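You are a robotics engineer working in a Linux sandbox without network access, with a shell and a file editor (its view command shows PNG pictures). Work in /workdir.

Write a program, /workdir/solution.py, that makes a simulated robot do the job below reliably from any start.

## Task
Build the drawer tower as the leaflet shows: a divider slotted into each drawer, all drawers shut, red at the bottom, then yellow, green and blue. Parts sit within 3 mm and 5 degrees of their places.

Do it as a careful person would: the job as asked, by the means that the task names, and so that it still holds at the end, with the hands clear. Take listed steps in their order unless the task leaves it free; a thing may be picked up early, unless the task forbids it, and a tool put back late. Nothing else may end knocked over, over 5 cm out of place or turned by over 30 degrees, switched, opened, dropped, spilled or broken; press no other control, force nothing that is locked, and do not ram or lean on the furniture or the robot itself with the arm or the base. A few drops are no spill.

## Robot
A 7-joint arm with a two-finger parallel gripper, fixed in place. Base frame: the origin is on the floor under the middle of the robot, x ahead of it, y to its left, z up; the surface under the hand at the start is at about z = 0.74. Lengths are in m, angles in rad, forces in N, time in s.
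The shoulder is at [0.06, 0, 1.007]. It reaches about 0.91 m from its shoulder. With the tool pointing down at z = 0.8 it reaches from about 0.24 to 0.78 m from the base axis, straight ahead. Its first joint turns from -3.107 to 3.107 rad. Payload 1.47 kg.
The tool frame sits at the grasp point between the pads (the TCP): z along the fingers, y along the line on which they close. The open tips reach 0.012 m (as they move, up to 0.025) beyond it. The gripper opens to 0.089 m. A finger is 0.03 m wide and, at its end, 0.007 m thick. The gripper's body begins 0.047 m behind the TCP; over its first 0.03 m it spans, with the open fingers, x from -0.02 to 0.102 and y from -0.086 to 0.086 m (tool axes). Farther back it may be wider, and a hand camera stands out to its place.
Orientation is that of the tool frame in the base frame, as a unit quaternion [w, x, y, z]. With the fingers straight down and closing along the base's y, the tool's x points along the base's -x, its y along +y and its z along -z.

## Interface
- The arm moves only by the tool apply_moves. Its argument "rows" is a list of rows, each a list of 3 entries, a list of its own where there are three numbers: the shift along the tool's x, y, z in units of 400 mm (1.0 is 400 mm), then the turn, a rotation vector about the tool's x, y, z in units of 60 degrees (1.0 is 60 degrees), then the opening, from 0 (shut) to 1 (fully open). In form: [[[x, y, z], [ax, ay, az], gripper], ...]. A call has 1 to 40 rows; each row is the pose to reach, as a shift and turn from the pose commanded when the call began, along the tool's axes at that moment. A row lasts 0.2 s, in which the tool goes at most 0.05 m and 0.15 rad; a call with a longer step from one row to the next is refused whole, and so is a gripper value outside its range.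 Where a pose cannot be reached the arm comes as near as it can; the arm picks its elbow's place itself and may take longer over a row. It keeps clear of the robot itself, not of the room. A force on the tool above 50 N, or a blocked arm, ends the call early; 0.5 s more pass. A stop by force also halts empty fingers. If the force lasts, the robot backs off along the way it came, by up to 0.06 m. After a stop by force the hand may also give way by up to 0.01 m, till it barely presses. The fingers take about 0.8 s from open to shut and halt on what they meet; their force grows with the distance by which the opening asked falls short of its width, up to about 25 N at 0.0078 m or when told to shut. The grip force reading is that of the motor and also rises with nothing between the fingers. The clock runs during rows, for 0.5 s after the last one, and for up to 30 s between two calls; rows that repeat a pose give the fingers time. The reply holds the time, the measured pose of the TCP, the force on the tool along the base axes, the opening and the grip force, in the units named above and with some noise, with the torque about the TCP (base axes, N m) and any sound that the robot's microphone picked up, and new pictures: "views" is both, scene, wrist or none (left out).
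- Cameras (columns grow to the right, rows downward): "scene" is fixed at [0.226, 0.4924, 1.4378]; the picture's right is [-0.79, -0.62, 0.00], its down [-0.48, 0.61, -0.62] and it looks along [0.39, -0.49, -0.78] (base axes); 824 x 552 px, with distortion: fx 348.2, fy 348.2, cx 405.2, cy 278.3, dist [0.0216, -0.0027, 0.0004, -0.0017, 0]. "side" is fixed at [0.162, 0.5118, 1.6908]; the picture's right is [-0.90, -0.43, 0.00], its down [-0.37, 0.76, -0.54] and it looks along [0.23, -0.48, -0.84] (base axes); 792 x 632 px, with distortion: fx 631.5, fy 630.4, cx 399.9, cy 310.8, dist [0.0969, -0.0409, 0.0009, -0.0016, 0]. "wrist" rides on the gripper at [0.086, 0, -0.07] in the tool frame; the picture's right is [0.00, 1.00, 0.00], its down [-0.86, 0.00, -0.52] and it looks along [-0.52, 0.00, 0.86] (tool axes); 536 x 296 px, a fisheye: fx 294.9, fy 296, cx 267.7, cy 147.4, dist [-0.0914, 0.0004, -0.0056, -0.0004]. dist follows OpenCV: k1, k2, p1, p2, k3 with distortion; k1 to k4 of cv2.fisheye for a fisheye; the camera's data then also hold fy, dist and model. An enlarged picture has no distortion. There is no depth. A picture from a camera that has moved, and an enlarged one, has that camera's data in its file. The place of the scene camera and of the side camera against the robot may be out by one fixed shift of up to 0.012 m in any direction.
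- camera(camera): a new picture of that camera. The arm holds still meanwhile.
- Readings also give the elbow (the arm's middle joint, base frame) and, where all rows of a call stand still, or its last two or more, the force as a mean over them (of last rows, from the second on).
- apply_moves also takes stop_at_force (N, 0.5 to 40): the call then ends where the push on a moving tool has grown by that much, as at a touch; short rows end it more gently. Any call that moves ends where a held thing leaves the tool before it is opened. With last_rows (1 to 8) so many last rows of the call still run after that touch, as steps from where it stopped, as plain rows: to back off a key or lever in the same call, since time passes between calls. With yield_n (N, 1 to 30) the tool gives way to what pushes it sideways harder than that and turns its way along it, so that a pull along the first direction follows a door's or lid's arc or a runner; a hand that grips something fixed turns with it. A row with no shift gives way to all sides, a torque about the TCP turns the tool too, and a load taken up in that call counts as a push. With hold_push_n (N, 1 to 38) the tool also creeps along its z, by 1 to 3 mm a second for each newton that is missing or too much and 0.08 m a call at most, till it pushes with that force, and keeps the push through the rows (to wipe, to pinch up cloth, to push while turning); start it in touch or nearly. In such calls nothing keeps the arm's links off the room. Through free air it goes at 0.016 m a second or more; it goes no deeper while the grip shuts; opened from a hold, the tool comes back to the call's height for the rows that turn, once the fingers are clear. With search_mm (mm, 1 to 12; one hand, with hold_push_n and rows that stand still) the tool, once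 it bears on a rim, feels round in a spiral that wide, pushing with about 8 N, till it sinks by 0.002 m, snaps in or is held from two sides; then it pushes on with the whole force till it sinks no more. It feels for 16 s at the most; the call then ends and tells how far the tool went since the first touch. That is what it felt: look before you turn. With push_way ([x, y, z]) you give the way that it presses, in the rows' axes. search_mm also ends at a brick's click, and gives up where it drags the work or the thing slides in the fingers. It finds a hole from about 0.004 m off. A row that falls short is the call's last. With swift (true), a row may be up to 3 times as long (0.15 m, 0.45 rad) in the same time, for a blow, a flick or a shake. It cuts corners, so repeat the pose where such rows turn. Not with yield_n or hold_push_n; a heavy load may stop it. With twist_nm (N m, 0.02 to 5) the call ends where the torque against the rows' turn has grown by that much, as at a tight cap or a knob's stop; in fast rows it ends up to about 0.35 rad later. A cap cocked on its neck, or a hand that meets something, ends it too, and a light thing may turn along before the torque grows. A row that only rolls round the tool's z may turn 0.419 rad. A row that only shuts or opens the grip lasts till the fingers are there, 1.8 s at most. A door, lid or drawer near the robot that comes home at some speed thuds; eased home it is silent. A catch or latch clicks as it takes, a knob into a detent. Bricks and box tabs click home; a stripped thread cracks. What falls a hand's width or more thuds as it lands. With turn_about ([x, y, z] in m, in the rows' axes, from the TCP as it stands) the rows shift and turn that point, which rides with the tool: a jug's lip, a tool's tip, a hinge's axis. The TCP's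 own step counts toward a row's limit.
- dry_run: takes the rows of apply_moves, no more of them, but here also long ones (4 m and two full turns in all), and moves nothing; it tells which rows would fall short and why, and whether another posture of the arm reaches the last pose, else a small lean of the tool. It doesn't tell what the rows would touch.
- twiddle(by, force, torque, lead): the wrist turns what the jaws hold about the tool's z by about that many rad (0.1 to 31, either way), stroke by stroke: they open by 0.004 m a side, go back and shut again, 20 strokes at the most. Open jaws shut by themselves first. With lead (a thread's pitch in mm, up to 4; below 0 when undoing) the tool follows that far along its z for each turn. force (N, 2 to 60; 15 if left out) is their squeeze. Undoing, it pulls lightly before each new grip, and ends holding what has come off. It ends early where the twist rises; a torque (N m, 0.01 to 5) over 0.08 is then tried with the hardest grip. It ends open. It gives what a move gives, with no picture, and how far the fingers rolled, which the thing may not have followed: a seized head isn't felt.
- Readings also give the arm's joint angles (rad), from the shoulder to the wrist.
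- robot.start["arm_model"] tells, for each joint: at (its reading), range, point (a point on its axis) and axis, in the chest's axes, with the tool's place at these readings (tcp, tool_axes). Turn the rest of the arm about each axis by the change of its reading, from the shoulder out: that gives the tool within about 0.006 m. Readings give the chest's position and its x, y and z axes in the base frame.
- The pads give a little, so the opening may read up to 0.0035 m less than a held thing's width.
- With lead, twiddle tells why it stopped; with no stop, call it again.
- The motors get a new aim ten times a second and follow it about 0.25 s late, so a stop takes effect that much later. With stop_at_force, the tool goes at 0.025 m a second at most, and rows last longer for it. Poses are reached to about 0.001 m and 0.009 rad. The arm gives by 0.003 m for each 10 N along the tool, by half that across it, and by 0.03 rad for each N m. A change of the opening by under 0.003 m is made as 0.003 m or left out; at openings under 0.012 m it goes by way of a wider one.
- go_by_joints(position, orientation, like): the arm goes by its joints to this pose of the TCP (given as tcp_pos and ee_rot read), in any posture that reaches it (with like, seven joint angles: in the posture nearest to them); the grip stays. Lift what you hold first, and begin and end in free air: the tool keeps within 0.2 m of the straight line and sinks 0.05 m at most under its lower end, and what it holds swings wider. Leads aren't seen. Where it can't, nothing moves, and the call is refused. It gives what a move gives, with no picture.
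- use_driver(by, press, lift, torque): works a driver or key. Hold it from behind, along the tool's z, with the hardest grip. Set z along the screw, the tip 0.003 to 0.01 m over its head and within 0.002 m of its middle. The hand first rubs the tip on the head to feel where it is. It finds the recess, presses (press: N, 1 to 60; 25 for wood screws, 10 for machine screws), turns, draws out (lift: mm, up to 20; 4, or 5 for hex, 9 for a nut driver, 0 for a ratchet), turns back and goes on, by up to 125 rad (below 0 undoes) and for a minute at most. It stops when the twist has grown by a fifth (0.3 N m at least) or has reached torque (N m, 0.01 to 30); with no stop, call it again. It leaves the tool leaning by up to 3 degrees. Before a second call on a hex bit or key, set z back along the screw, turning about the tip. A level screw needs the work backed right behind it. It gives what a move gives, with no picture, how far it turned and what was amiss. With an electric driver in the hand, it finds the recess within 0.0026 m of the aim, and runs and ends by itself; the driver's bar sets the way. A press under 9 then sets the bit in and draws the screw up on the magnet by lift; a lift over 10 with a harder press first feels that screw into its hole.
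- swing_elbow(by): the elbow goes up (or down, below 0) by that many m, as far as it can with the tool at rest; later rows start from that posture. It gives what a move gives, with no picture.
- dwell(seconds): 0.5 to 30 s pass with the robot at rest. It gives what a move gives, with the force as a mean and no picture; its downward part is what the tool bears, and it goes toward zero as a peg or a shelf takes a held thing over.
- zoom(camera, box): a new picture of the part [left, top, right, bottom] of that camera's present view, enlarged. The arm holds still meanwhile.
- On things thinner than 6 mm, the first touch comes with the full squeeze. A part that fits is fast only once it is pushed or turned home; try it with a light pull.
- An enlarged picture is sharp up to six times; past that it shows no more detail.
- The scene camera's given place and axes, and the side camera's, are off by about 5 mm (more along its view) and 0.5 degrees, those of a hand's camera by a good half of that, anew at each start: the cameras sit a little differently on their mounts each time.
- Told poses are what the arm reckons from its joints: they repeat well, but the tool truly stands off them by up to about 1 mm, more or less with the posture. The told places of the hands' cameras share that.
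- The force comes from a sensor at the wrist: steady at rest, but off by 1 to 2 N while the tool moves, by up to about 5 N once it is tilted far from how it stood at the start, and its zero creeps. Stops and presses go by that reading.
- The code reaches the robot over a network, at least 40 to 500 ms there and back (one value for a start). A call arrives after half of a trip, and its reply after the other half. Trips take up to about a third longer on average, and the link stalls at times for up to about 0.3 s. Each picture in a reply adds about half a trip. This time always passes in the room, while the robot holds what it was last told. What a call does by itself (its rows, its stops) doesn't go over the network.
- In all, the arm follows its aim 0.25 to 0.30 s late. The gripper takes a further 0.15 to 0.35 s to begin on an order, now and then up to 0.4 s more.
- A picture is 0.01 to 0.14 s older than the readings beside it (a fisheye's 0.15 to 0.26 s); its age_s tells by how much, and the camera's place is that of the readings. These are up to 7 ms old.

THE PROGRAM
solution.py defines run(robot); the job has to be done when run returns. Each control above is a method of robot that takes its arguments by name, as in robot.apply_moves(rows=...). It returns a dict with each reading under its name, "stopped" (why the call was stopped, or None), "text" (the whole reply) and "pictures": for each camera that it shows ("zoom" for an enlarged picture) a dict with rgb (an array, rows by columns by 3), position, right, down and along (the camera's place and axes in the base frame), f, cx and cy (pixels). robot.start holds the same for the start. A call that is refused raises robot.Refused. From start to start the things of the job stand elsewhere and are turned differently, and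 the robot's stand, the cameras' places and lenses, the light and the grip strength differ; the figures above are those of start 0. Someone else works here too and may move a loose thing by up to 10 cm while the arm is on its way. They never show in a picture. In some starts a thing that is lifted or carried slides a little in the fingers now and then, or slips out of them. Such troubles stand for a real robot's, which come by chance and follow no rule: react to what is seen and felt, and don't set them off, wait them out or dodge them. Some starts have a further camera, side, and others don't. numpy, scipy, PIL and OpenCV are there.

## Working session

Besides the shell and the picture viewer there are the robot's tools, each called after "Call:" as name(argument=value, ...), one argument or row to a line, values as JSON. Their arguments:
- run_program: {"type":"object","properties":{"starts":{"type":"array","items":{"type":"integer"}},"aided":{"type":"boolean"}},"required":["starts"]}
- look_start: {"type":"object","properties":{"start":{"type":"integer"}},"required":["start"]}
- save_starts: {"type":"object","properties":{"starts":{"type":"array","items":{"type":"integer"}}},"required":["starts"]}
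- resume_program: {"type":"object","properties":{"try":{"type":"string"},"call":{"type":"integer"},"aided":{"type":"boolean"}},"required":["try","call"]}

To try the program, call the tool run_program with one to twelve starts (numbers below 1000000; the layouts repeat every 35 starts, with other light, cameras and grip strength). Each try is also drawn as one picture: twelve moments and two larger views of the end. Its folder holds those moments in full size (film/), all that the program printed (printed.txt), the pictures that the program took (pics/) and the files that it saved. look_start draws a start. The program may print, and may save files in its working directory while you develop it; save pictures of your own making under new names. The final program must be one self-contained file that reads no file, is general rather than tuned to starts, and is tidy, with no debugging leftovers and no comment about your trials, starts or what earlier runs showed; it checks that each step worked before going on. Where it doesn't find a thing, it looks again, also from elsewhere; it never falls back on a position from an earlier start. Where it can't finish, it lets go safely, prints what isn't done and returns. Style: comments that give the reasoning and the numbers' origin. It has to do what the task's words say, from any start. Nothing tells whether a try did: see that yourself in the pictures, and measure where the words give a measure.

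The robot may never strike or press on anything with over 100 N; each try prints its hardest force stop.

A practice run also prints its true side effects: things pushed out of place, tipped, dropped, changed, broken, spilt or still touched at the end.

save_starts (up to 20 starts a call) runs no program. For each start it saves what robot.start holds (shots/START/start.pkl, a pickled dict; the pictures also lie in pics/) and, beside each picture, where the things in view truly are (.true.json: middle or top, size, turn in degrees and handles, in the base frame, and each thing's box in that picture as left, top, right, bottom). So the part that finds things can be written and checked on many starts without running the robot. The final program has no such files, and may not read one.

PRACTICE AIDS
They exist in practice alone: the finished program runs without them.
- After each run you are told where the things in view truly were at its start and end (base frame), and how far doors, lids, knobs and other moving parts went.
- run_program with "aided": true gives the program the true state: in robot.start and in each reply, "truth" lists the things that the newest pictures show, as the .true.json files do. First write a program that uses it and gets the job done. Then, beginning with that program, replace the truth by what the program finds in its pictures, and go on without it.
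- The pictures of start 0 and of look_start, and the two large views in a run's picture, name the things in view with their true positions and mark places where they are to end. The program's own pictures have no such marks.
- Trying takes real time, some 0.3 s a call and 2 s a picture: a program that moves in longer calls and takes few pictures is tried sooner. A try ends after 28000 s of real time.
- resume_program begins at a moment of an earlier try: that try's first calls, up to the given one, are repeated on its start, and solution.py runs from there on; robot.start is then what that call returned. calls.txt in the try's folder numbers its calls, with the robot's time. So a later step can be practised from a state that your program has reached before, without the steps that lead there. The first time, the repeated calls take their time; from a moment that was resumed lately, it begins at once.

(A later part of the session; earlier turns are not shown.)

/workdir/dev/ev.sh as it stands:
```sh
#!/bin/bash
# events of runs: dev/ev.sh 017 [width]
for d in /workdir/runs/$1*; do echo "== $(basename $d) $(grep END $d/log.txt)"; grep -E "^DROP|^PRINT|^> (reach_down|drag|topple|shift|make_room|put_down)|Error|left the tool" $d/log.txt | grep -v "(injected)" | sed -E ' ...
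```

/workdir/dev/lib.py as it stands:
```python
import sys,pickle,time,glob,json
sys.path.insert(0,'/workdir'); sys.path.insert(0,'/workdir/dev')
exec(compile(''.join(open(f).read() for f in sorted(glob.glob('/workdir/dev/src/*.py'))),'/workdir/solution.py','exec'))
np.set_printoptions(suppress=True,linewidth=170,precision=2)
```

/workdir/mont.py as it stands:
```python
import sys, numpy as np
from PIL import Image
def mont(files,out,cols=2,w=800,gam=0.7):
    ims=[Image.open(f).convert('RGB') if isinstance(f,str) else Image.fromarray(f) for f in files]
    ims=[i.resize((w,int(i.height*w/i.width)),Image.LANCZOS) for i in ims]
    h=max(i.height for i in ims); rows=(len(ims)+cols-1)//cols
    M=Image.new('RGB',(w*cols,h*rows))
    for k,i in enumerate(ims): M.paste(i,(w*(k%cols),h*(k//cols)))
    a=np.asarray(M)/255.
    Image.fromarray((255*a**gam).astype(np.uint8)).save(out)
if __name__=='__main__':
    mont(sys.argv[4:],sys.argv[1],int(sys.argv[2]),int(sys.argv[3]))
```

```bash
cd /workdir; dev/ev.sh 026 90
```

```text
== 026_start12 END 10 clock 1919.9 cpu 270

DROP divider in lower at [532.8  72.9 840.7];Setback: the divider is no longer between the fingers.;f 0.53 tilt 0.00 [533.  72. 772.];off 1;
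DROP divider in lower at [532.1  73.4 881.1];Setback: the divider is no longer between the fingers.;f 0.52 tilt 0.02 [532.  72. 813.];off 1;
DROP divider in travel at [525.6 -70.4 950.8];f 0.51 tilt 1.57 [ 445. -151.  741.];off 1;[reach_down];f 0.57 tilt 0.01 [ 509. -181.  754.];off 2;Setback: the frame is no longer where it was.;[put_down];Setback: the frame is no longer where it was.;[put_down];Setback: the frame is no longer where it was.;[put_down];Setback: the frame is no longer where it was.;[put_down];Setback: the frame is no longer where it was.;[put_down];Setback: the frame is no longer where it was.;[put_down];Setback: the frame is no longer where it was.;[put_down];Setback: the frame is no longer where it was.;[put_down];Setback: the frame is no longer where it was.;[put_down];Setback: the frame is no longer where it was.;[put_down];Not built in: frame, blue drawer, divider, cover.;
== 026_start5 END 8 clock 2360.0 cpu 377

DROP divider in line at [649.6  18.2 856.7];f 0.45 tilt 0.01 [649.  18. 772.];off 1;f 0.19 tilt 0.03 [647.  22. 775.];off 5;f 0.45 tilt 0.01 [648.  19. 772.];off 1;f 0.19 tilt 0.03 [647.  22. 771.];off 5;f 0.41 tilt 0.01 [647.  23. 772.];off 5;f 0.09 tilt 1.51 [514. -78. 740.];off 169;f 0.23 tilt 0.01 [648.  18. 773.];off 1;f 0.48 tilt 0.01 [649.  18. 772.];off 1;
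DROP divider in travel at [ 587.6 -256.1  911.1];f 0.65 tilt 1.56 [ 583. -250.  741.];off 1;[reach_down];f 0.60 tilt 1.55 [ 682. -271.  741.];off 1;[reach_down];f 0.52 tilt 0.01 [ 608. -319.  754.];off 2;
NATURAL t=896;Setback: a move ended early: stopped in row 8: the held thing left the tool.;f -0.15 tilt 2.99 [ 516. -115.  761.];off 25;f -0.26 tilt 3.10 [656.  26. 853.];off 240;f 0.19 tilt 3.14 [ 509. -139.  756.];off 2;f 0.42 tilt 3.12 [ 509. -138.  757.];off 2;f 0.41 tilt 3.12 [ 509. -138.  757.];off 2;f -0.37 tilt 3.10 [659. -86. 918.];off 225;[topple];[shift];[shift];Setback: no way to take the fallen green drawer.;f 0.28 tilt 3.12 [ 509. -138.  757.];off 2;f 0.42 tilt 3.12 [ 509. -138.  756.];off 2;f -0.25 tilt 1.98 [677. -28. 808.];off 207;f 0.41 tilt 3.13 [ 509. -138.  756.];off 2;f 0.11 tilt 3.10 [ 509. -138.  755.];off 3;f -0.26 tilt 3.11 [639.  17. 850.];off 222;[topple];[shift];[shift];Setback: no way to take the fallen green drawer.;f 0.28 tilt 3.12 [ 509. -138.  757.];off 2;f 0.41 tilt 3.12 [ 509. -138.  757.];off 2;f 0.34 tilt 3.12 [ 509. -138.  757.];off 2;f 0.42 tilt 3.13 [ 509. -138.  756.];off 2;f 0.35 tilt 3.13 [ 509. -138.  757.];off 2;f 0.41 tilt 3.12 [ 509. -138.  757.];off 2;f -0.38 tilt 0.01 [ 648. -139.  759.];off 137;f -0.23 tilt 3.13 [642.  13. 855.];off 223;[topple];[shift];[shift];Setback: no way to take the fallen green drawer.;f 0.28 tilt 3.12 [ 509. -138.  757.];off 2;f 0.41 tilt 3.12 [ 509. -138.  756.];off 2;f 0.42 tilt 3.12 [ 509. -138.  756.];off 3;f 0.41 tilt 3.12 [ 509. -138.  757.];off 2;f -0.38 tilt 0.03 [ 648. -139.  760.];off 137;f -0.24 tilt 0.05 [641.  18. 853.];off 225;f 0.21 tilt 0.02 [ 510. -138.  759.];off 3;f 0.42 tilt 3.12 [ 509. -138.  757.];off 2;[topple];[shift];[shift];Setback: no way to take the fallen green drawer.;f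 0.30 tilt 3.12 [ 509. -138.  757.];off 2;f 0.42 tilt 3.12 [ 509. -138.  756.];off 2;f -0.20 tilt 2.16 [ 692. -431.  786.];off 345;f -0.40 tilt 0.02 [ 494. -125.  758.];off 22;f -0.22 tilt 3.09 [656.  22. 848.];off 235;f 0.34 tilt 3.12 [ 509. -138.  757.];off 2;f 0.41 tilt 3.12 [ 509. -138.  757.];off 2;[topple];[shift];[shift];Setback: no way to take the fallen green drawer.;f 0.27 tilt 3.12 [ 509. -138.  757.];off 2;f 0.41 tilt 3.12 [ 509. -138.  757.];off 2;f -0.40 tilt 0.02 [ 494. -125.  758.];off 22;f -0.27 tilt 0.08 [658.  23. 852.];off 238;f 0.29 tilt 0.02 [ 511. -136.  759.];off 4;f 0.42 tilt 3.12 [ 509. -138.  757.];off 2;f -0.17 tilt 0.02 [ 510. -138.  758.];off 2;[topple];[shift];[shift];Setback: no way to take the fallen green drawer.;Not built in: green drawer, divider, frame, blue drawer, divider, cover.;
== 026_start7 END 6 clock 1604.1 cpu 291

DROP divider in travel at [533.9  -8.5 856.1];f 0.68 tilt 1.55 [542.  -4. 759.];off 0;[drag];f 0.68 tilt 1.56 [532.  -8. 759.];off 1;[drag];[reach_down];f 0.64 tilt 1.52 [ 556. -253.  741.];off 0;[reach_down];f 0.54 tilt 0.00 [ 580. -251.  754.];off 1;
DROP divider in travel at [534.3 -10.4 896.2];f 0.52 tilt 0.91 [534. -25. 831.];off 1;[reach_down];f 0.19 tilt 1.55 [ 562. -296.  772.];off 29;f 0.14 tilt 1.54 [ 603. -142.  740.];off 151;f 0.14 tilt 1.48 [ 419. -283.  740.];off 137;f 0.29 tilt 1.46 [ 435. -416.  741.];off 66;f 0.32 tilt 1.31 [ 376. -412.  748.];off 13;f 0.48 tilt 1.39 [ 558. -291.  751.];off 7;[reach_down];Setback: the fingers met something on their way to the fallen divider.;f 0.50 tilt 1.47 [ 557. -290.  745.];off 1;[reach_down];Setback: the fingers met something on their way to the fallen divider.;f 0.50 tilt 1.57 [ 557. -290.  744.];off 1;[reach_down];Setback: the fingers met something on their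 way to the fallen divider.;f 0.52 tilt 1.57 [ 557. -290.  744.];off 1;[reach_down];Setback: the fingers met something on their way to the fallen divider.;f 0.52 tilt 1.57 [ 557. -291.  744.];off 0;[reach_down];Setback: the fallen divider is not where it was.;f 0.52 tilt 1.56 [ 557. -290.  744.];off 1;[reach_down];Setback: the fingers met something on their way to the fallen divider.;Not built in: divider, frame, green drawer, divider, frame, blue drawer, divider, cover.;
== 026_start9 END 14 clock 2384.4 cpu 293

NATURAL t=174;Setback: a move ended early: stopped in row 4: the held thing left the tool.;f 0.52 tilt 0.01 [ 733. -329.  758.];off 1;
DROP divider in line at [709.8 -90.2 856.5];f 0.46 tilt 0.58 [711. -94. 787.];off 2;[reach_down];f 0.55 tilt 0.01 [534.  -8. 755.];off 1;
DROP divider in travel at [ 631.9 -280.   911.4];f 0.44 tilt 1.55 [ 620. -432.  744.];off 4;f 0.64 tilt 1.54 [ 620. -434.  741.];off 2;[reach_down];f 0.65 tilt 1.55 [ 509. -233.  741.];off 1;[reach_down];f 0.39 tilt 0.01 [ 509. -234.  755.];off 2;f 0.31 tilt 0.01 [ 510. -234.  755.];off 2;f 0.47 tilt 0.01 [ 509. -234.  755.];off 2;
NATURAL t=980;Setback: a move ended early: stopped in row 5: the held thing left the tool.;f 0.62 tilt 1.54 [ 539. -180.  741.];off 1;[reach_down];f 0.62 tilt 1.53 [ 535. -132.  741.];off 1;[reach_down];f 0.53 tilt 0.00 [ 510. -132.  754.];off 1;
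DROP divider in travel at [ 689.4 -198.1  951.2];f 0.65 tilt 1.47 [ 676. -270.  741.];off 2;[reach_down];f 0.67 tilt 1.54 [ 535. -257.  741.];off 1;[reach_down];f 0.50 tilt 0.01 [ 535. -209.  754.];off 77;Setback: the arm falls short of its aim.;
DROP divider in pick at [ 575.9 -481.2  858.5];f 0.69 tilt 1.57 [ 578. -506.  755.];off 2;[reach_down];f 0.61 tilt 1.54 [ 511. -358.  741.];off 2;[reach_down];f 0.57 tilt 0.01 [ 512. -357.  754.];off 2;[shift];
NATURAL t=2170;Setback: a move ended early: stopped in row 6: the held thing left the tool.;f 0.73 tilt 0.00 [ 640. -289.  754.];off 1;Setback: the frame is no longer where it was.;[put_down];The tower is built.;
```

```bash
cd /workdir; grep -n "no longer where" -B32 runs/026_start12/log.txt | sed -n 1,75p | cut -c1-190
```

```text
470-    fit v[133] sight frame m=0.78 seen=0.50 f=678 d [-0.1  0.7 -0.4  0.   0.  -2.2]
471-    fit v[133] sight frame m=0.78 seen=0.50 f=678 d [ 0.  -0.  -0.4  0.   0.   0. ]
472-> pick frame  ('grip', array([-45.6,  -2. ,  42.2]), 0.02) cpu 121
473-  t=802 grip/_gi n=2 z=0.9515 err [ 0.1 -0.3  0.2  2.   0.2 -4.9] F [0.4, -0.3, -0.4] w 0.0182 j3 0.43 j6 0.89 j7 0.59  
474-  t=807 go/travel n=22 z=0.8376 err [ 0.5 -0.3  0.8  2.6  1.4 -2.5] F [0.6, 0.1, -0.5] w 0.0182 j3 0.59 j6 1.01 j7 -0.02  
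475-  t=808 swing j3 0.59 -> 0.24 [ 0.3 -0.3  0.4] 
476-    fit v[134] pick frame m=0.60 seen=0.72 f=621 d [-0.6 -0.   0.1  0.   0.  -1.6]
477-    fit v[134] pick frame m=0.57 seen=0.72 f=621 d [ 0.6 -0.   0.   0.   0.  -1.6]
478-  t=810 go/line n=2 z=0.8381 err [0.6 0.2 1.2 4.3 2.2 1. ] F [0.6, -0.3, -0.6] w 0.0182 j3 0.24 j6 0.95 j7 -0.18  
479-  t=813 feel/pick n=14 z=0.7832 err [-0.2  0.4  1.   4.3  2.2  1. ] F [0.8, -0.1, -0.4] w 0.0182 j3 0.23 j6 0.85 j7 -0.17  
480-  t=815 grip/_gi n=2 z=0.7832 err [-0.2  0.3  1.   2.6  1.4 -0.9] F [0.6, -0.2, -0.4] w 0.0026 j3 0.23 j6 0.85 j7 -0.17  
481-    fit v[135] measure_load frame m=0.58 seen=0.48 f=425 d [ 0.5 -0.3  0.3  0.7 -0.  -2. ]
482-    fit v[135] measure_load frame m=0.58 seen=0.48 f=425 d [ 0.  -0.  -0.  -0.1  0.  -0.2]
483-  t=818 go/pick n=10 z=0.8598 err [ 0.4 -0.5  0.6  5.2  0.3  1.8] F [0.5, -0.4, -1.2] w 0.0026 j3 0.24 j6 1.00 j7 -0.18  
484-    fit v[136] measure_load frame m=0.58 seen=0.48 f=425 d [ 0.3 -0.3 -0.4 -1.5 -0.  -3. ]
485-    fit v[136] measure_load frame m=0.58 seen=0.48 f=425 d [ 0.   0.  -0.  -0.1  0.  -0.4]
486-> build_in frame  cpu 122
487-  t=826 go/travel n=31 z=0.9506 err [-0.7  0.1 -1.2  2.2  4.4  2.4] F [0.4, -0.2, -0.8] w 0.0026 j3 -0.11 j6 0.89 j7 0.58  
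488-    fit v[137] measure_load frame m=0.60 seen=0.48 f=427 d [-0.1 -0.1  0.5  2.6  0.  -1.7]
489-    fit v[137] measure_load frame m=0.61 seen=0.48 f=427 d [-0.   0.   0.  -0.  -0.  -0.3]
490-    fit v[137] check frame m=0.58 seen=0.16 f=427 d [ 2.1 -2.8  0.   0.   0.   1.3]
491-  t=827 go/line n=2 z=0.9503 err [-0.3 -0.4 -1.   1.6  1.9  3.7] F [0.5, -0.1, -0.9] w 0.0026 j3 -0.12 j6 0.89 j7 0.58  
492-  t=829 feel/lower n=6 z=0.9280 err [-0.2 -0.4 -0.3  1.8  3.9  3.7] F [0.3, -0.5, -0.8] w 0.0026 j3 -0.11 j6 0.83 j7 0.58  
493-    fit v[138] measure_load frame m=0.59 seen=0.47 f=424 d [-0.3 -0.2 -0.   1.4 -0.  -1.4]
494-    fit v[138] measure_load frame m=0.59 seen=0.47 f=424 d [-0.  -0.   0.  -0.2 -0.  -0.2]
495-    fit v[138] check frame m=0.46 seen=0.17 f=424 d [-0.5 -0.2  0.   0.   0.  -1.6]
496-  t=831 go/line n=2 z=0.9251 err [-0.5 -0.3 -0.2  1.2  0.6  4.1] F [0.5, -0.2, -1.2] w 0.0026 j3 -0.11 j6 0.82 j7 0.58  
497-  t=832 go/settle n=4 z=0.9249 err [-0.5 -0.3 -0.4  3.6  0.2 -1.7] F [0.7, -0.3, -0.7] w 0.0026 j3 -0.11 j6 0.82 j7 0.58  
498-  t=834 feel/lower n=4 z=0.9148 err [ 0.2  0.2  4.5  1.3 -3.6 -4. ] F [0.6, -0.3, 0.0] w 0.0026 j3 -0.11 j6 0.79 j7 0.59 stopped in row 4: the force on the tool changed by as much as was
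499-    fit v[139] measure_load frame m=0.55 seen=0.48 f=425 d [ 0.1  0.3 -0.1 -1.1 -0.   0.9]
500-    fit v[139] measure_load frame m=0.55 seen=0.48 f=425 d [ 0.   0.  -0.   0.2 -0.   0.1]
501-    fit v[139] check frame m=0.30 seen=0.19 f=425 d [1.3 4.1 0.  0.  0.  3.6]
502:PRINT Setback: the frame is no longer where it was.
--
536-  t=918 go/travel n=21 z=0.9518 err [ 0.6  0.3  1.   3.6 -4.  -4.5] F [0.4, -0.3, -0.5] w 0.0132 j3 0.30 j6 0.89 j7 0.59  
537-    fit v[152] sight frame m=0.80 seen=0.49 f=680 d [-0.1 -0.8  0.   0.   0.  -2.4]
538-    fit v[152] sight frame m=0.80 seen=0.49 f=680 d [-0.1 -0.7  0.2  0.   0.  -2.3]
539-    fit v[152] sight frame m=0.80 seen=0.49 f=680 d [-0.   0.   0.2  0.   0.   0.1]
540-> pick frame  ('grip', array([-45.6,  -2. ,  42.2]), 0.02) cpu 137
541-  t=919 grip/_gi n=2 z=0.9519 err [ 0.3  0.1  0.8  3.6 -4.  -4.5] F [0.4, -0.3, -0.4] w 0.0182 j3 0.30 j6 0.89 j7 0.59  
542-  t=925 go/travel n=22 z=0.8387 err [ 1.1  0.7  1.9  7.5  1.9 -6. ] F [0.4, -0.3, -0.5] w 0.0182 j3 0.52 j6 0.99 j7 -0.05  
543-    fit v[153] pick frame m=0.63 seen=0.68 f=624 d [ 0.2 -0.2 -0.   0.   0.  -1.3]
544-    fit v[153] pick frame m=0.61 seen=0.68 f=624 d [-0.2  0.1 -0.   0.   0.  -1.6]
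545-  t=926 go/line n=2 z=0.8379 err [ 0.3  0.3  1.1  7.5  1.9 -4.7] F [0.2, -0.3, -0.5] w 0.0182 j3 0.52 j6 0.99 j7 -0.04  
546-  t=929 feel/pick n=14 z=0.7826 err [ 0.6  0.4  0.4  7.5  1.9 -4.7] F [0.1, 0.1, 0.1] w 0.0182 j3 0.48 j6 0.89 j7 -0.04  
547-  t=931 grip/_gi n=2 z=0.7826 err [ 0.8  0.1  0.4  7.5  1.9 -4.7] F [0.2, -0.2, -0.1] w 0.0026 j3 0.48 j6 0.89 j7 -0.03  
548-    fit v[154] measure_load frame m=0.60 seen=0.48 f=423 d [ 0.4  0.1  0.8  1.  -0.  -3. ]
549-    fit v[154] measure_load frame m=0.60 seen=0.48 f=423 d [ 0.   0.  -0.  -0.  -0.  -0.3]
550-  t=934 go/pick n=10 z=0.8600 err [ 0.7 -0.7  0.8  7.5  1.9 -4.7] F [0.4, -0.4, -0.9] w 0.0026 j3 0.51 j6 1.03 j7 -0.06  
551-    fit v[155] measure_load frame m=0.55 seen=0.48 f=422 d [ 0.   0.2 -0.9 -0.9  0.  -2.3]
552-    fit v[155] measure_load frame m=0.54 seen=0.48 f=422 d [-0.   0.   0.  -0.2  0.  -0.4]
553-> build_in frame  cpu 137
554-  t=942 go/travel n=31 z=0.9506 err [-0.2  0.1 -0.9  2.3 -1.1 -0.7] F [0.5, -0.7, -1.2] w 0.0026 j3 0.24 j6 0.88 j7 0.59  
555-    fit v[156] measure_load frame m=0.61 seen=0.47 f=426 d [-0.5 -0.8  0.7  0.7 -0.  -0.4]
556-    fit v[156] measure_load frame m=0.61 seen=0.47 f=426 d [-0.   0.   0.   0.1 -0.  -0.2]
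557-    fit v[156] check frame m=0.46 seen=0.20 f=426 d [-1.3 -2.8  0.   0.   0.  -1.4]
558-  t=943 go/line n=2 z=0.9505 err [-0.2  0.  -0.3  2.1 -1.8  1.3] F [0.3, -0.5, -1.2] w 0.0026 j3 0.24 j6 0.88 j7 0.59  
559-  t=945 feel/lower n=6 z=0.9271 err [ 0.   0.3 -0.7  2.1 -1.8  1.3] F [0.4, -0.1, -1.0] w 0.0026 j3 0.24 j6 0.82 j7 0.60  
560-    fit v[157] measure_load frame m=0.59 seen=0.48 f=424 d [-0.1  0.1 -0.3  0.3  0.   0.7]
561-    fit v[157] measure_load frame m=0.59 seen=0.48 f=424 d [ 0.  -0.  -0.  -0.   0.   0.1]
562-    fit v[157] check frame m=0.54 seen=0.17 f=424 d [-0.5  0.1  0.   0.   0.  -1.9]
563-  t=946 go/line n=2 z=0.9248 err [ 0.1 -0.3 -0.3  2.1 -2.1  2.3] F [0.4, -0.3, -1.0] w 0.0026 j3 0.24 j6 0.81 j7 0.61  
564-  t=948 feel/lower n=4 z=0.9142 err [ 0.3  0.6  4.1  2.1 -2.1  2.3] F [-0.1, -0.4, 0.3] w 0.0026 j3 0.24 j6 0.78 j7 0.62 stopped in row 4: the force on the tool changed by as much as was
565-    fit v[158] measure_load frame m=0.56 seen=0.47 f=425 d [-0.   0.3  0.3  0.4 -0.   0.3]
566-    fit v[158] measure_load frame m=0.56 seen=0.47 f=425 d [-0.   0.   0.   0.2  0.  -0.1]
567-    fit v[158] check frame m=0.29 seen=0.16 f=425 d [0.8 4.7 0.  0.  0.  4.7]
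568:PRINT Setback: the frame is no longer where it was.
--
607-> pick frame  ('grip', array([-45.6,  -2. ,  42.2]), 0.02) cpu 151
608-  t=1033 grip/_gi n=2 z=0.9514 err [-0.1  0.3  0.3  3.9 -2.1 -2.2] F [0.4, -0.6, -0.3] w 0.0182 j3 0.35 j6 0.89 j7 0.59  
609-  t=1038 go/travel n=22 z=0.8385 err [ 1.3  0.8  1.7  6.5 -1.  -4.7] F [0.3, -0.9, -0.3] w 0.0182 j3 0.54 j6 1.00 j7 -0.04  
610-    fit v[172] pick frame m=0.64 seen=0.68 f=624 d [ 0.3 -0.3  0.   0.   0.  -1. ]
611-    fit v[172] pick frame m=0.61 seen=0.68 f=624 d [-0.3  0.2  0.   0.   0.  -1.2]
612-  t=1040 go/line n=2 z=0.8377 err [ 0.4  0.4  0.8  6.5 -1.  -3.8] F [0.3, -0.8, -0.1] w 0.0182 j3 0.54 j6 1.00 j7 -0.04  
613-  t=1043 feel/pick n=14 z=0.7831 err [ 0.6  0.3  0.9  5.5  0.7 -1.9] F [0.4, -0.8, 0.1] w 0.0182 j3 0.50 j6 0.90 j7 -0.03  
```

```bash
cd /workdir; grep -n "no longer where" -B16 runs/026_start9/log.txt | cut -c1-190; grep -n "falls short" -B22 runs/026_start9/log.txt | cut -c1-190
```

```text
1275-    fit v[330] measure_load cover m=0.72 seen=0.50 f=506 d [ 0.  -0.  -0.  -0.1 -0.   0.2]
1276-> build_in cover  cpu 286
1277-  t=2273 go/travel n=19 z=0.9875 err [-0.2 -0.1 -0.2  0.6  2.2 -1.2] F [1.1, -1.4, -0.9] w 0.004 j3 0.10 j6 1.18 j7 -0.43  
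1278-    fit v[331] measure_load cover m=0.74 seen=0.49 f=508 d [ 0.7 -0.1  0.2  0.  -0.   1.7]
1279-    fit v[331] measure_load cover m=0.74 seen=0.49 f=508 d [ 0.   0.   0.  -0.2  0.   0.3]
1280-    fit v[331] check frame m=0.55 seen=0.15 f=508 d [-0.1  0.2  0.   0.   0.   1.4]
1281-  t=2274 go/line n=2 z=0.9873 err [-0.2 -0.4 -0.1  0.6  2.2 -1. ] F [0.9, -1.4, -1.0] w 0.004 j3 0.10 j6 1.18 j7 -0.43  
1282-  t=2276 feel/lower n=6 z=0.9643 err [ 0.5  0.3 -0.1  0.4  2.2  1. ] F [0.8, -1.3, -0.6] w 0.004 j3 0.10 j6 1.12 j7 -0.43  
1283-    fit v[332] measure_load cover m=0.73 seen=0.50 f=507 d [ 0.7  0.3  0.2  1.7 -0.   0.6]
1284-    fit v[332] measure_load cover m=0.73 seen=0.50 f=507 d [ 0.   0.   0.  -0.1 -0.   0.1]
1285-    fit v[332] check frame m=0.71 seen=0.05 f=507 d [ 0.1 -3.6  0.   0.   0.   1. ]
1286-  t=2278 go/line n=2 z=0.9611 err [ 0.6  0.5 -0.1  0.9  0.5 -0.1] F [0.8, -1.3, -0.7] w 0.004 j3 0.10 j6 1.11 j7 -0.43  
1287-  t=2279 feel/lower n=4 z=0.9505 err [ 0.2 -0.   4.3  1.2 -1.5 -0.1] F [1.2, -1.3, 0.0] w 0.004 j3 0.10 j6 1.08 j7 -0.44 stopped in row 4: the force on the tool changed by as much as wa
1288-    fit v[333] measure_load cover m=0.68 seen=0.49 f=506 d [ 0.9 -0.5 -0.2 -2.6  0.   0.1]
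1289-    fit v[333] measure_load cover m=0.68 seen=0.49 f=506 d [ 0.  -0.  -0.  -0.1 -0.   0.1]
1290-    fit v[333] check frame m=0.31 seen=0.10 f=506 d [-0.  -0.2  0.   0.   0.  -1.6]
1291:PRINT Setback: the frame is no longer where it was.
999-    fit v[256] check frame m=0.71 seen=0.08 f=440 d [-0.5  0.1  0.   0.   0.   2.4]
1000-  t=1762 grip/_gi n=2 z=0.9086 err [-0.8  0.6 -0.   2.3 -0.7  1.1] F [0.0, -1.3, 0.3] w 0.0376 j3 2.38 j6 1.14 j7 -0.73  
1001-  t=1764 go/line n=6 z=0.9540 err [-0.5  0.1  0.4  2.5 -2.7  1.1] F [0.0, -1.2, 0.2] w 0.0376 j3 2.33 j6 1.24 j7 -0.71  
1002-  t=1765 swing j3 2.33 -> 2.53 [ 0.   0.3 -0.3] 
1003-    fit v[257] build_in drawer m=0.56 seen=0.43 f=667 d [-0.7 -0.6  0.1  1.2 -1.3  0.7]
1004-> sight divider   ('grip', array([ 2.6, -0. , 38.2]), 0.02) cpu 243
1005-  t=1767 grip/_gi n=2 z=0.9538 err [-0.3 -0.   0.2  2.3 -0.7  1.1] F [0.0, -1.2, 0.2] w 0.0128 j3 2.53 j6 1.22 j7 -0.65  
1006-  t=1772 go/travel n=19 z=0.9761 err [ 0.   0.8 -0.2 -0.1  0.   3.2] F [0.3, -1.1, 0.4] w 0.0128 j3 2.15 j6 1.39 j7 0.90  
1007-  t=1773 swing j3 2.15 -> 2.69 [-0.2 -0.3 -0.3] 
1008-    fit v[258] sight drawer m=0.61 seen=0.55 f=563 d [-1.2 -0.5  0.   0.   0.   1.5]
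1009-    fit v[258] sight drawer m=0.61 seen=0.55 f=563 d [-1.1 -0.5  0.1  0.   0.   1.5]
1010-    fit v[258] sight drawer m=0.61 seen=0.55 f=563 d [ 0.  -0.   0.1  0.   0.   0. ]
1011-> pick divider  ('grip', array([ 2.6, -0. , 38.2]), 0.02) cpu 243
1012-  t=1774 grip/_gi n=2 z=0.9757 err [-0.1  0.2 -0.4 -1.3 -1.6  3.3] F [0.1, -1.3, 0.4] w 0.0128 j3 2.69 j6 1.31 j7 1.09  
1013-  t=1778 go/travel n=21 z=0.8411 err [ 66.1 110.6   0.1  -3.1   0.6 151.9] F [-0.3, -1.4, 0.1] w 0.0128 j3 1.57 j6 1.52 j7 0.69  
1014-  t=1779 swing j3 1.57 -> 1.61 [-0.1 -0.1  0.1] 
1015-  t=1781 go/travel n=3 z=0.8410 err [ 65.9 110.5   0.   -2.7   3.4 151.7] F [-0.1, -1.3, 0.5] w 0.0128 j3 1.61 j6 1.50 j7 0.70  
1016-  t=1782 go/travel n=5 z=0.8410 err [ 48.8 119.3   0.   -0.9   1.9 153.1] F [0.0, -1.4, 0.2] w 0.0128 j3 1.61 j6 1.49 j7 0.71  
1017-  t=1785 go/travel n=14 z=0.8408 err [ 45.9  92.3  -0.2  -1.5   2.4 121.9] F [-0.2, -1.4, 0.5] w 0.0128 j3 1.63 j6 1.47 j7 0.67  
1018-  t=1786 swing j3 1.63 -> 1.63 [-0.2 -0.2 -0.1] 
1019-  t=1787 go/travel n=3 z=0.8408 err [ 45.7  92.2  -0.2  -4.4   2.7 120.4] F [0.1, -1.5, 0.4] w 0.0128 j3 1.63 j6 1.47 j7 0.67  
1020-  t=1788 go/travel n=4 z=0.8404 err [ 34.3  97.6  -0.4  -6.7  -2.8 122.4] F [0.0, -1.1, 0.7] w 0.0128 j3 1.60 j6 1.46 j7 0.65  
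1021:PRINT Setback: the arm falls short of its aim.
```

```bash
cd /workdir; awk '/j3 /{for(i=1;i<=NF;i++) if($i=="j3"){v=$(i+1); if(v>1.0||v<-1.0){print NR": "$0}}}' runs/026_start9/log.txt | cut -c1-170 | sed -n '1,12p;$p'; for d in runs/0*; do n=$(awk '/j3 /{for(i=1;i<=NF;i++) if($i=="j3"){v=$(i+1); if(v>1.3||v<-1.3){c++}}} END{print c+0}' $d/log.txt 2>/dev/null); [ "${n:-0}" -gt 0 ] && echo $d $n; done; grep -H "no longer where" -B1 runs/0*/log.txt | grep "check" | cut -c1-130 | head -40
```

```text
422:   t=827 go/travel n=45 z=0.8030 err [ 0.1 -0.2 -0.2  1.9 -1.9 -1.4] F [0.1, -0.2, -0.1] w 0.0696 j3 1.94 j6 0.36 j7 1.65  
423:   t=830 swing j3 1.94 -> 2.60 [0.2 0.5 0. ] 
425:   t=831 go/line n=2 z=0.8034 err [ 0.1  0.   0.2  1.9 -1.9 -1.5] F [0.0, -0.4, -0.1] w 0.0696 j3 2.56 j6 0.80 j7 2.47  
426:   t=832 swing j3 2.56 -> 2.80 [0.3 0.2 0. ] 
427:   t=835 feel/reach_down n=11 z=0.7628 err [ 0.4  0.4  1.9  1.9 -1.9 -1.5] F [0.2, -0.4, 0.6] w 0.0696 j3 2.47 j6 0.68 j7 2.52 stopped in row 11: the force on the too
428:   t=836 reach_down/w n=1 z=0.7627 err [ 0.  -0.1  1.2  1.9 -1.9 -1.5] F [-0.2, -0.5, 2.8] w 0.0701 j3 2.47 j6 0.68 j7 2.52  
429:   t=838 grip/_gi n=2 z=0.7639 err [ 0.5  0.5  2.4 -0.  -1.3 -3.4] F [0.3, 0.5, 5.5] w 0.0632 j3 2.47 j6 0.68 j7 2.52  
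430:   t=840 go/line n=9 z=0.8385 err [-0.9 -0.8 -0.  -0.   0.  -0.9] F [0.2, -0.5, 0.1] w 0.0632 j3 2.39 j6 0.79 j7 2.37  
431:   t=841 swing j3 2.39 -> 2.57 [0.2 0.  0. ] 
432:   t=847 go/travel n=24 z=0.8486 err [-0.1 -0.4  0.2  0.4 -3.7 -2.8] F [0.2, -0.8, 0.2] w 0.0632 j3 2.05 j6 1.43 j7 0.69  
433:   t=848 swing j3 2.05 -> 2.09 [0.1 0.1 0. ] 
436:   t=850 go/line n=5 z=0.7804 err [-0.3  0.4  0.  -2.4 -2.3 -1.3] F [0.1, -0.7, 0.7] w 0.0632 j3 2.05 j6 1.47 j7 0.56  
1051:   t=1850 grip/_gi n=2 z=1.0589 err [ 0.2 -0.1 -0.7  3.7  0.1 -2.3] F [0.3, -1.1, 0.3] w 0.0128 j3 2.49 j6 1.36 j7 1.16  
runs/010_start3 3
runs/011_start1 5
runs/011_start3 122
runs/012_start6 3
runs/012_start7 130
runs/017_start6 2
runs/019_start4 2
runs/024_start11 3
runs/025_start14 4
runs/026_start9 245
runs/024_start5/log.txt-    fit v[41] check plate m=0.26 seen=0.33 f=408 d [-0.1 -2.9  0.   0.   0.   1.2]
runs/025_start5/log.txt-    fit v[54] check plate m=0.32 seen=0.31 f=408 d [ 2.  -1.2  0.   0.   0.  -3.7]
runs/026_start12/log.txt-    fit v[139] check frame m=0.30 seen=0.19 f=425 d [1.3 4.1 0.  0.  0.  3.6]
runs/026_start12/log.txt-    fit v[158] check frame m=0.29 seen=0.16 f=425 d [0.8 4.7 0.  0.  0.  4.7]
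runs/026_start12/log.txt-    fit v[177] check frame m=0.33 seen=0.19 f=427 d [2.2 4.9 0.  0.  0.  6. ]
runs/026_start12/log.txt-    fit v[196] check frame m=0.27 seen=0.19 f=424 d [1.5 5.5 0.  0.  0.  7.2]
runs/026_start12/log.txt-    fit v[215] check frame m=0.26 seen=0.18 f=427 d [1.  4.7 0.  0.  0.  5.8]
runs/026_start12/log.txt-    fit v[234] check frame m=0.30 seen=0.19 f=425 d [1.5 4.6 0.  0.  0.  6.1]
runs/026_start12/log.txt-    fit v[253] check frame m=0.27 seen=0.18 f=426 d [1.3 4.7 0.  0.  0.  5.9]
runs/026_start12/log.txt-    fit v[272] check frame m=0.28 seen=0.16 f=427 d [1.6 5.4 0.  0.  0.  6.7]
runs/026_start12/log.txt-    fit v[291] check frame m=0.28 seen=0.18 f=424 d [1.3 4.8 0.  0.  0.  7.4]
runs/026_start12/log.txt-    fit v[310] check frame m=0.27 seen=0.18 f=423 d [1.1 5.  0.  0.  0.  5. ]
runs/026_start9/log.txt-    fit v[333] check frame m=0.31 seen=0.10 f=506 d [-0.  -0.2  0.   0.   0.  -1.6]
```

```bash
cd /workdir; grep -n "tilt 0.91" -A32 runs/026_start7/log.txt | cut -c1-200; grep -n "NATURAL\|left the tool" -B12 runs/026_start5/log.txt | grep -A12 -B12 "t=896" | cut -c1-200; cat dev/ov.py
```

```text
372:PRINT found w 0.52 m 0.61 n 0.62 s 0.75 c 0.09 k 2.0 tilt 0.91 [534. -25. 831.]
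373-PRINT off 1
374-> survey cpu 106
375-  t=737 grip/_gi n=2 z=1.0058 err [ 0.2 -0.3  0.3  2.7  0.8  1.3] F [0.1, -0.1, 0.0] w 0.0888 j3 0.24 j6 1.20 j7 -2.14  
376-  t=746 go/travel n=35 z=1.1394 err [ 0.9 -1.1 -0.6  2.8 -3.   1.7] F [0.5, -0.8, 1.0] w 0.0888 j3 -0.01 j6 0.83 j7 -0.01  
377-  t=750 go/travel n=11 z=1.1399 err [ 0.4  0.1 -0.1  1.9 -1.5 -0.4] F [0.2, -1.0, 1.3] w 0.0888 j3 0.19 j6 0.84 j7 -0.06  
378-  t=754 go/travel n=12 z=1.2000 err [-0.7  0.1  0.   1.9 -2.3  4.5] F [-0.1, -1.4, 2.7] w 0.0888 j3 0.18 j6 0.54 j7 -0.21  
379-  t=758 go/travel n=12 z=1.1403 err [-0.6  0.6  0.3 -2.  -1.4  1.9] F [0.1, -0.7, 1.8] w 0.0888 j3 0.34 j6 0.84 j7 -0.12  
380-  t=761 go/travel n=12 z=1.2005 err [-0.3 -0.1  0.5  2.3 -1.2  1.1] F [-0.4, -1.5, 3.1] w 0.0888 j3 0.29 j6 0.57 j7 -0.32  
381-  t=765 go/travel n=12 z=1.1404 err [-0.6 -0.1  0.4  5.9 -2.1  3.7] F [0.0, -0.7, 1.7] w 0.0888 j3 0.48 j6 0.85 j7 -0.19  
382-  t=769 go/travel n=11 z=1.1407 err [-1.1 -0.1  0.7  1.1 -0.7  1.4] F [-0.1, -0.7, 1.4] w 0.0888 j3 0.65 j6 0.88 j7 -0.26  
383-  t=770 swing j3 0.65 -> 0.48 [ 0.  -0.1 -0.1] 
384-  t=774 go/travel n=12 z=1.0597 err [-0.1 -0.1 -0.3  1.1  0.2  2.4] F [-0.2, -0.2, 0.5] w 0.0888 j3 0.18 j6 1.19 j7 -0.85  
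385-  t=779 go/travel n=16 z=1.0594 err [ 0.4 -0.1 -0.6 -0.3 -2.9  5.2] F [0.5, -0.4, 0.6] w 0.0888 j3 0.10 j6 1.09 j7 -0.07  
386-  t=784 go/travel n=16 z=1.0597 err [ 0.8 -0.4 -0.3  1.1 -2.3  3.6] F [0.2, -0.5, 0.2] w 0.0888 j3 0.04 j6 1.15 j7 0.72  
387-    fit v[97, 98, 99, 100, 101, 102, 103, 104, 105, 106] find_tower frame m=0.65 seen=2.51 f=335 d [-0.4  0.3  0.   0.   0.  -0.1]
388-  M [ 1.   2.9 -0.6 -2.2 -0.8  1.7] [('leaflet', [839.1, -54.4], -89.8), ('plate', [534.0, -9.3], -99.7), ('frame', [534.4, -9.0], -99.8), ('red drawer', [521.6, -8.3], -99.6), ('divider', [534.2,
389-> stand_up divider  cpu 117
390-> lay_out divider  cpu 117
391-> reach_down divider  ('grip', array([-17.7,  -0.6,  23.3]), 0.0) cpu 120
392-  t=798 grip/_gi n=2 z=1.0597 err [ 0.5 -0.3 -0.2  1.1 -2.3  3.6] F [0.4, -0.4, 0.2] w 0.0132 j3 0.04 j6 1.15 j7 0.72  
393-  t=807 go/travel n=33 z=0.8906 err [-0.2  0.9 -0.4  3.5  0.6  3.7] F [-0.1, -0.2, 0.1] w 0.0132 j3 -0.04 j6 0.89 j7 -1.65  
394-    fit v[107] reach_down divider m=0.72 seen=0.75 f=901 d [ 0.1 -0.4  0.1 -5.4 -0.2  4.2]
395-  t=809 go/line n=2 z=0.8910 err [ 0.6  0.2 -0.   3.3  0.1  4. ] F [-0.3, -0.1, 0.1] w 0.0132 j3 -0.04 j6 0.89 j7 -1.66  
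396-  t=812 feel/reach_down n=11 z=0.8496 err [-0.2  0.2  2.   3.3  0.1  4. ] F [-0.5, -0.1, 0.0] w 0.0132 j3 -0.03 j6 0.78 j7 -1.69 stopped in row 11: the force on the tool changed by as much as was 
397-  t=813 reach_down/w n=1 z=0.8482 err [-0.2  0.1  1.   3.6  2.9  4.2] F [-1.1, 0.0, 0.9] w 0.0132 j3 -0.03 j6 0.78 j7 -1.69  
398-  t=815 grip/_gi n=2 z=0.8472 err [-1.5  0.   0.   3.8  5.7  4.4] F [-3.9, -0.2, 1.4] w 0.0092 j3 -0.03 j6 0.78 j7 -1.69  
399-  t=818 go/line n=9 z=0.9248 err [ 0.3 -0.1  0.6  3.6  2.9  4.2] F [-0.1, 0.0, -0.4] w 0.0092 j3 -0.03 j6 0.98 j7 -1.64  
400-  t=825 go/travel n=30 z=0.8706 err [0.8 0.3 0.3 0.  1.7 5.1] F [0.3, -0.5, -0.2] w 0.0092 j3 -0.31 j6 0.70 j7 -0.09  
401-> set_down cpu 120
402-  t=828 feel/set_down n=21 z=0.8230 err [ 0.7 -0.4 35.6  0.   1.7  5.1] F [0.2, -0.4, -0.4] w 0.0092 j3 -0.29 j6 0.59 j7 -0.12 stopped in row 14: the force on the tool changed by as much as was as
403-  t=830 grip/_gi n=2 z=0.8234 err [-0.7  0.4  0.4  0.   1.7  5.1] F [0.3, -0.3, 0.3] w 0.0132 j3 -0.29 j6 0.58 j7 -0.12  
404-  t=832 go/line n=6 z=0.8684 err [-0.4  0.4  0.4 -0.5 -0.3  5.1] F [0.4, -0.2, 0.3] w 0.0132 j3 -0.31 j6 0.69 j7 -0.09  
445-  t=884 go/travel n=13 z=0.8344 err [-0.3  0.1  0.6  4.   4.   2.5] F [0.2, 0.0, 0.9] w 0.0379 j3 -0.17 j6 0.83 j7 -0.35  
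446-    fit v[139] pick drawer m=0.60 seen=0.47 f=736 d [ 0.  -0.1  0.1  0.   0.   0.3]
447-    fit v[139] pick drawer m=0.48 seen=0.39 f=736 d [-0.   3.8  0.   0.   0.   0.8]
448-  t=885 go/line n=2 z=0.8344 err [-0.2  0.1  0.5  4.   4.   2.2] F [0.2, 0.0, 0.8] w 0.0379 j3 -0.17 j6 0.83 j7 -0.35  
449-  t=889 feel/pick n=16 z=0.7716 err [-0.9 -0.2 -0.7  3.9  6.   2.2] F [0.1, -0.1, 1.0] w 0.0379 j3 -0.15 j6 0.68 j7 -0.36  
450-  t=890 grip/_gi n=2 z=0.7716 err [-1.1 -0.2 -0.7  3.9  6.   2.2] F [-0.1, -0.3, 1.1] w 0.024 j3 -0.15 j6 0.68 j7 -0.36  
451-    fit v[140] measure_load drawer m=0.57 seen=0.42 f=430 d [-0.2 -0.1 -0.  -2.8  0.  -6.7]
452-    fit v[140] measure_load drawer m=0.58 seen=0.42 f=430 d [ 0.  -0.  -0.  -0.   0.  -1.2]
453-  t=893 go/pick n=9 z=0.8494 err [-0.3 -0.1  0.1  3.9  6.   2.2] F [0.1, 0.0, 0.0] w 0.024 j3 -0.17 j6 0.86 j7 -0.34  
454-    fit v[141] measure_load drawer m=0.56 seen=0.42 f=430 d [ 0.1  0.1 -0.  -0.6 -0.  -5.9]
455-    fit v[141] measure_load drawer m=0.56 seen=0.42 f=430 d [ 0.  -0.  -0.  -0.1  0.  -1.1]
456-> build_in green drawer  cpu 127
457:  t=896 go/travel n=14 z=0.9331 err [  11.5  -85.8   -0.2   -0.4    3.4 -167.5] F [-0.4, -0.5, 0.2] w 0.0 j3 -0.13 j6 1.06 j7 -0.41 stopped in row 8: the held thing left the tool; the commanded po
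458:PRINT Setback: a move ended early: stopped in row 8: the held thing left the tool.
from lib import *
from mont import mont
def mkview(r,M=None):
    rgb=cv2.imdecode(r['jpg'],1); t=r['told']
    v=View(dict(rgb=rgb,f=r['f'],cx=r['centre'][0],cy=r['centre'][1],right=t[:3,0],down=t[:3,1],along=t[:3,2],position=t[:3,3]),r['tool'],r['width'],r['M'] if M is None else M); return v
def draw(r,up=2,raw=False):
    v=mkview(r); im=(255*(v.rgb/255.)**.6).astype(np.uint8); im=cv2.resize(im,None,fx=up,fy=up,interpolation=cv2.INTER_CUBIC)
    last={}
    for f in r['fits']:
        if f[0] not in last or f[4]>last[f[0]][4]: last[f[0]]=f
    ths=[Thing(n,Shape(b,[0],pitch=1.5*MM),T) for n,b,T0,T,m in last.values()]
    for t,c in zip([] if raw else ths,[(255,0,255),(0,255,255),(255,255,0)]):
        P=apply(t.T,t.shape.points); s=v.shows(P,ths)
        for u in (v.project(P[s])+.5)*up-.5: cv2.circle(im,tuple(np.rint(u*8).astype(int)),6,c,-1,cv2.LINE_AA,3)
    cv2.putText(im,f"{r['id']} {r['by']}",(5,25),0,.9,(255,255,255),2)
    return im
if __name__=='__main__':
    V=pickle.load(open(glob.glob(f'/workdir/runs/{sys.argv[1]}')[0]+'/views.pkl','rb')); ids=sys.argv[2:]
    mont([draw(V[int(i.rstrip('r'))],raw=i.endswith('r')) for i in ids],'/workdir/m1.png',2 if len(ids)<=4 else 3,560 if len(ids)<=4 else 480,1)
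```

```bash
cd /workdir; for d in runs/0*; do [ -f $d/log.txt ] && awk -v d=$(basename $d) '/^> (pick|build_in|reach_down)/{p=$3" "$4} /left the tool/ && /t=/ && !/injected/ {z=$4; t=$1; pend=1; best=""; bw=-9; name=p; n=0} pend && /PRINT found/{w=$4; if(w>bw){bw=w; for(i=1;i<=NF;i++) if($i=="tilt") best=$(i+1)}} pend && /^> survey/{print d, t, name, z, "w",bw,"tilt",best; pend=0}' $d/log.txt; done | cut -c1-120; cd dev; python3 ov.py 026_start7 107 108r 109r 110r
```

```text
012_start2 t=648 cover ('grip', z=0.8490 w -9 tilt 
012_start6 t=229 frame ('grip', z=0.8511 w -9 tilt 
012_start6 t=567 frame cpu z=0.9362 w -9 tilt 
012_start7 t=462 frame cpu z=0.8904 w -9 tilt 
013_start7 t=260 divider cpu z=0.8595 w -9 tilt 
013_start9 t=314 yellow drawer z=0.8497 w -9 tilt 
013_start9 t=561 green drawer z=0.8488 w -9 tilt 
013_start9 t=716 divider cpu z=0.9599 w -9 tilt 
013_start9 t=871 frame cpu z=0.8590 w -9 tilt 
014_start2 t=346 divider ('grip', z=0.8550 w -9 tilt 
017_start4 t=398 divider ('grip', z=0.7666 w -9 tilt 
019_start2 t=356 divider ('grip', z=0.7832 w w tilt 1.47
019_start2 t=478 divider ('grip', z=0.7838 w w tilt 1.45
019_start2 t=594 divider ('grip', z=0.7838 w w tilt 1.54
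019_start4 t=179 red drawer z=0.8277 w drawer tilt 0.01
019_start8 t=674 divider ('grip', z=0.8014 w w tilt 1.55
019_start8 t=787 divider ('grip', z=0.7986 w w tilt 1.54
024_start5 t=387 frame cpu z=0.8162 w w tilt 0.00
025_start5 t=444 red drawer z=0.8369 w 0.50 tilt 0.00
026_start5 t=896 green drawer z=0.9331 w 0.42 tilt 3.12
026_start9 t=174 red drawer z=0.8471 w 0.52 tilt 0.01
026_start9 t=980 divider cpu z=0.9121 w 0.62 tilt 1.54
026_start9 t=2170 cover cpu z=0.8558 w 0.73 tilt 0.00
```

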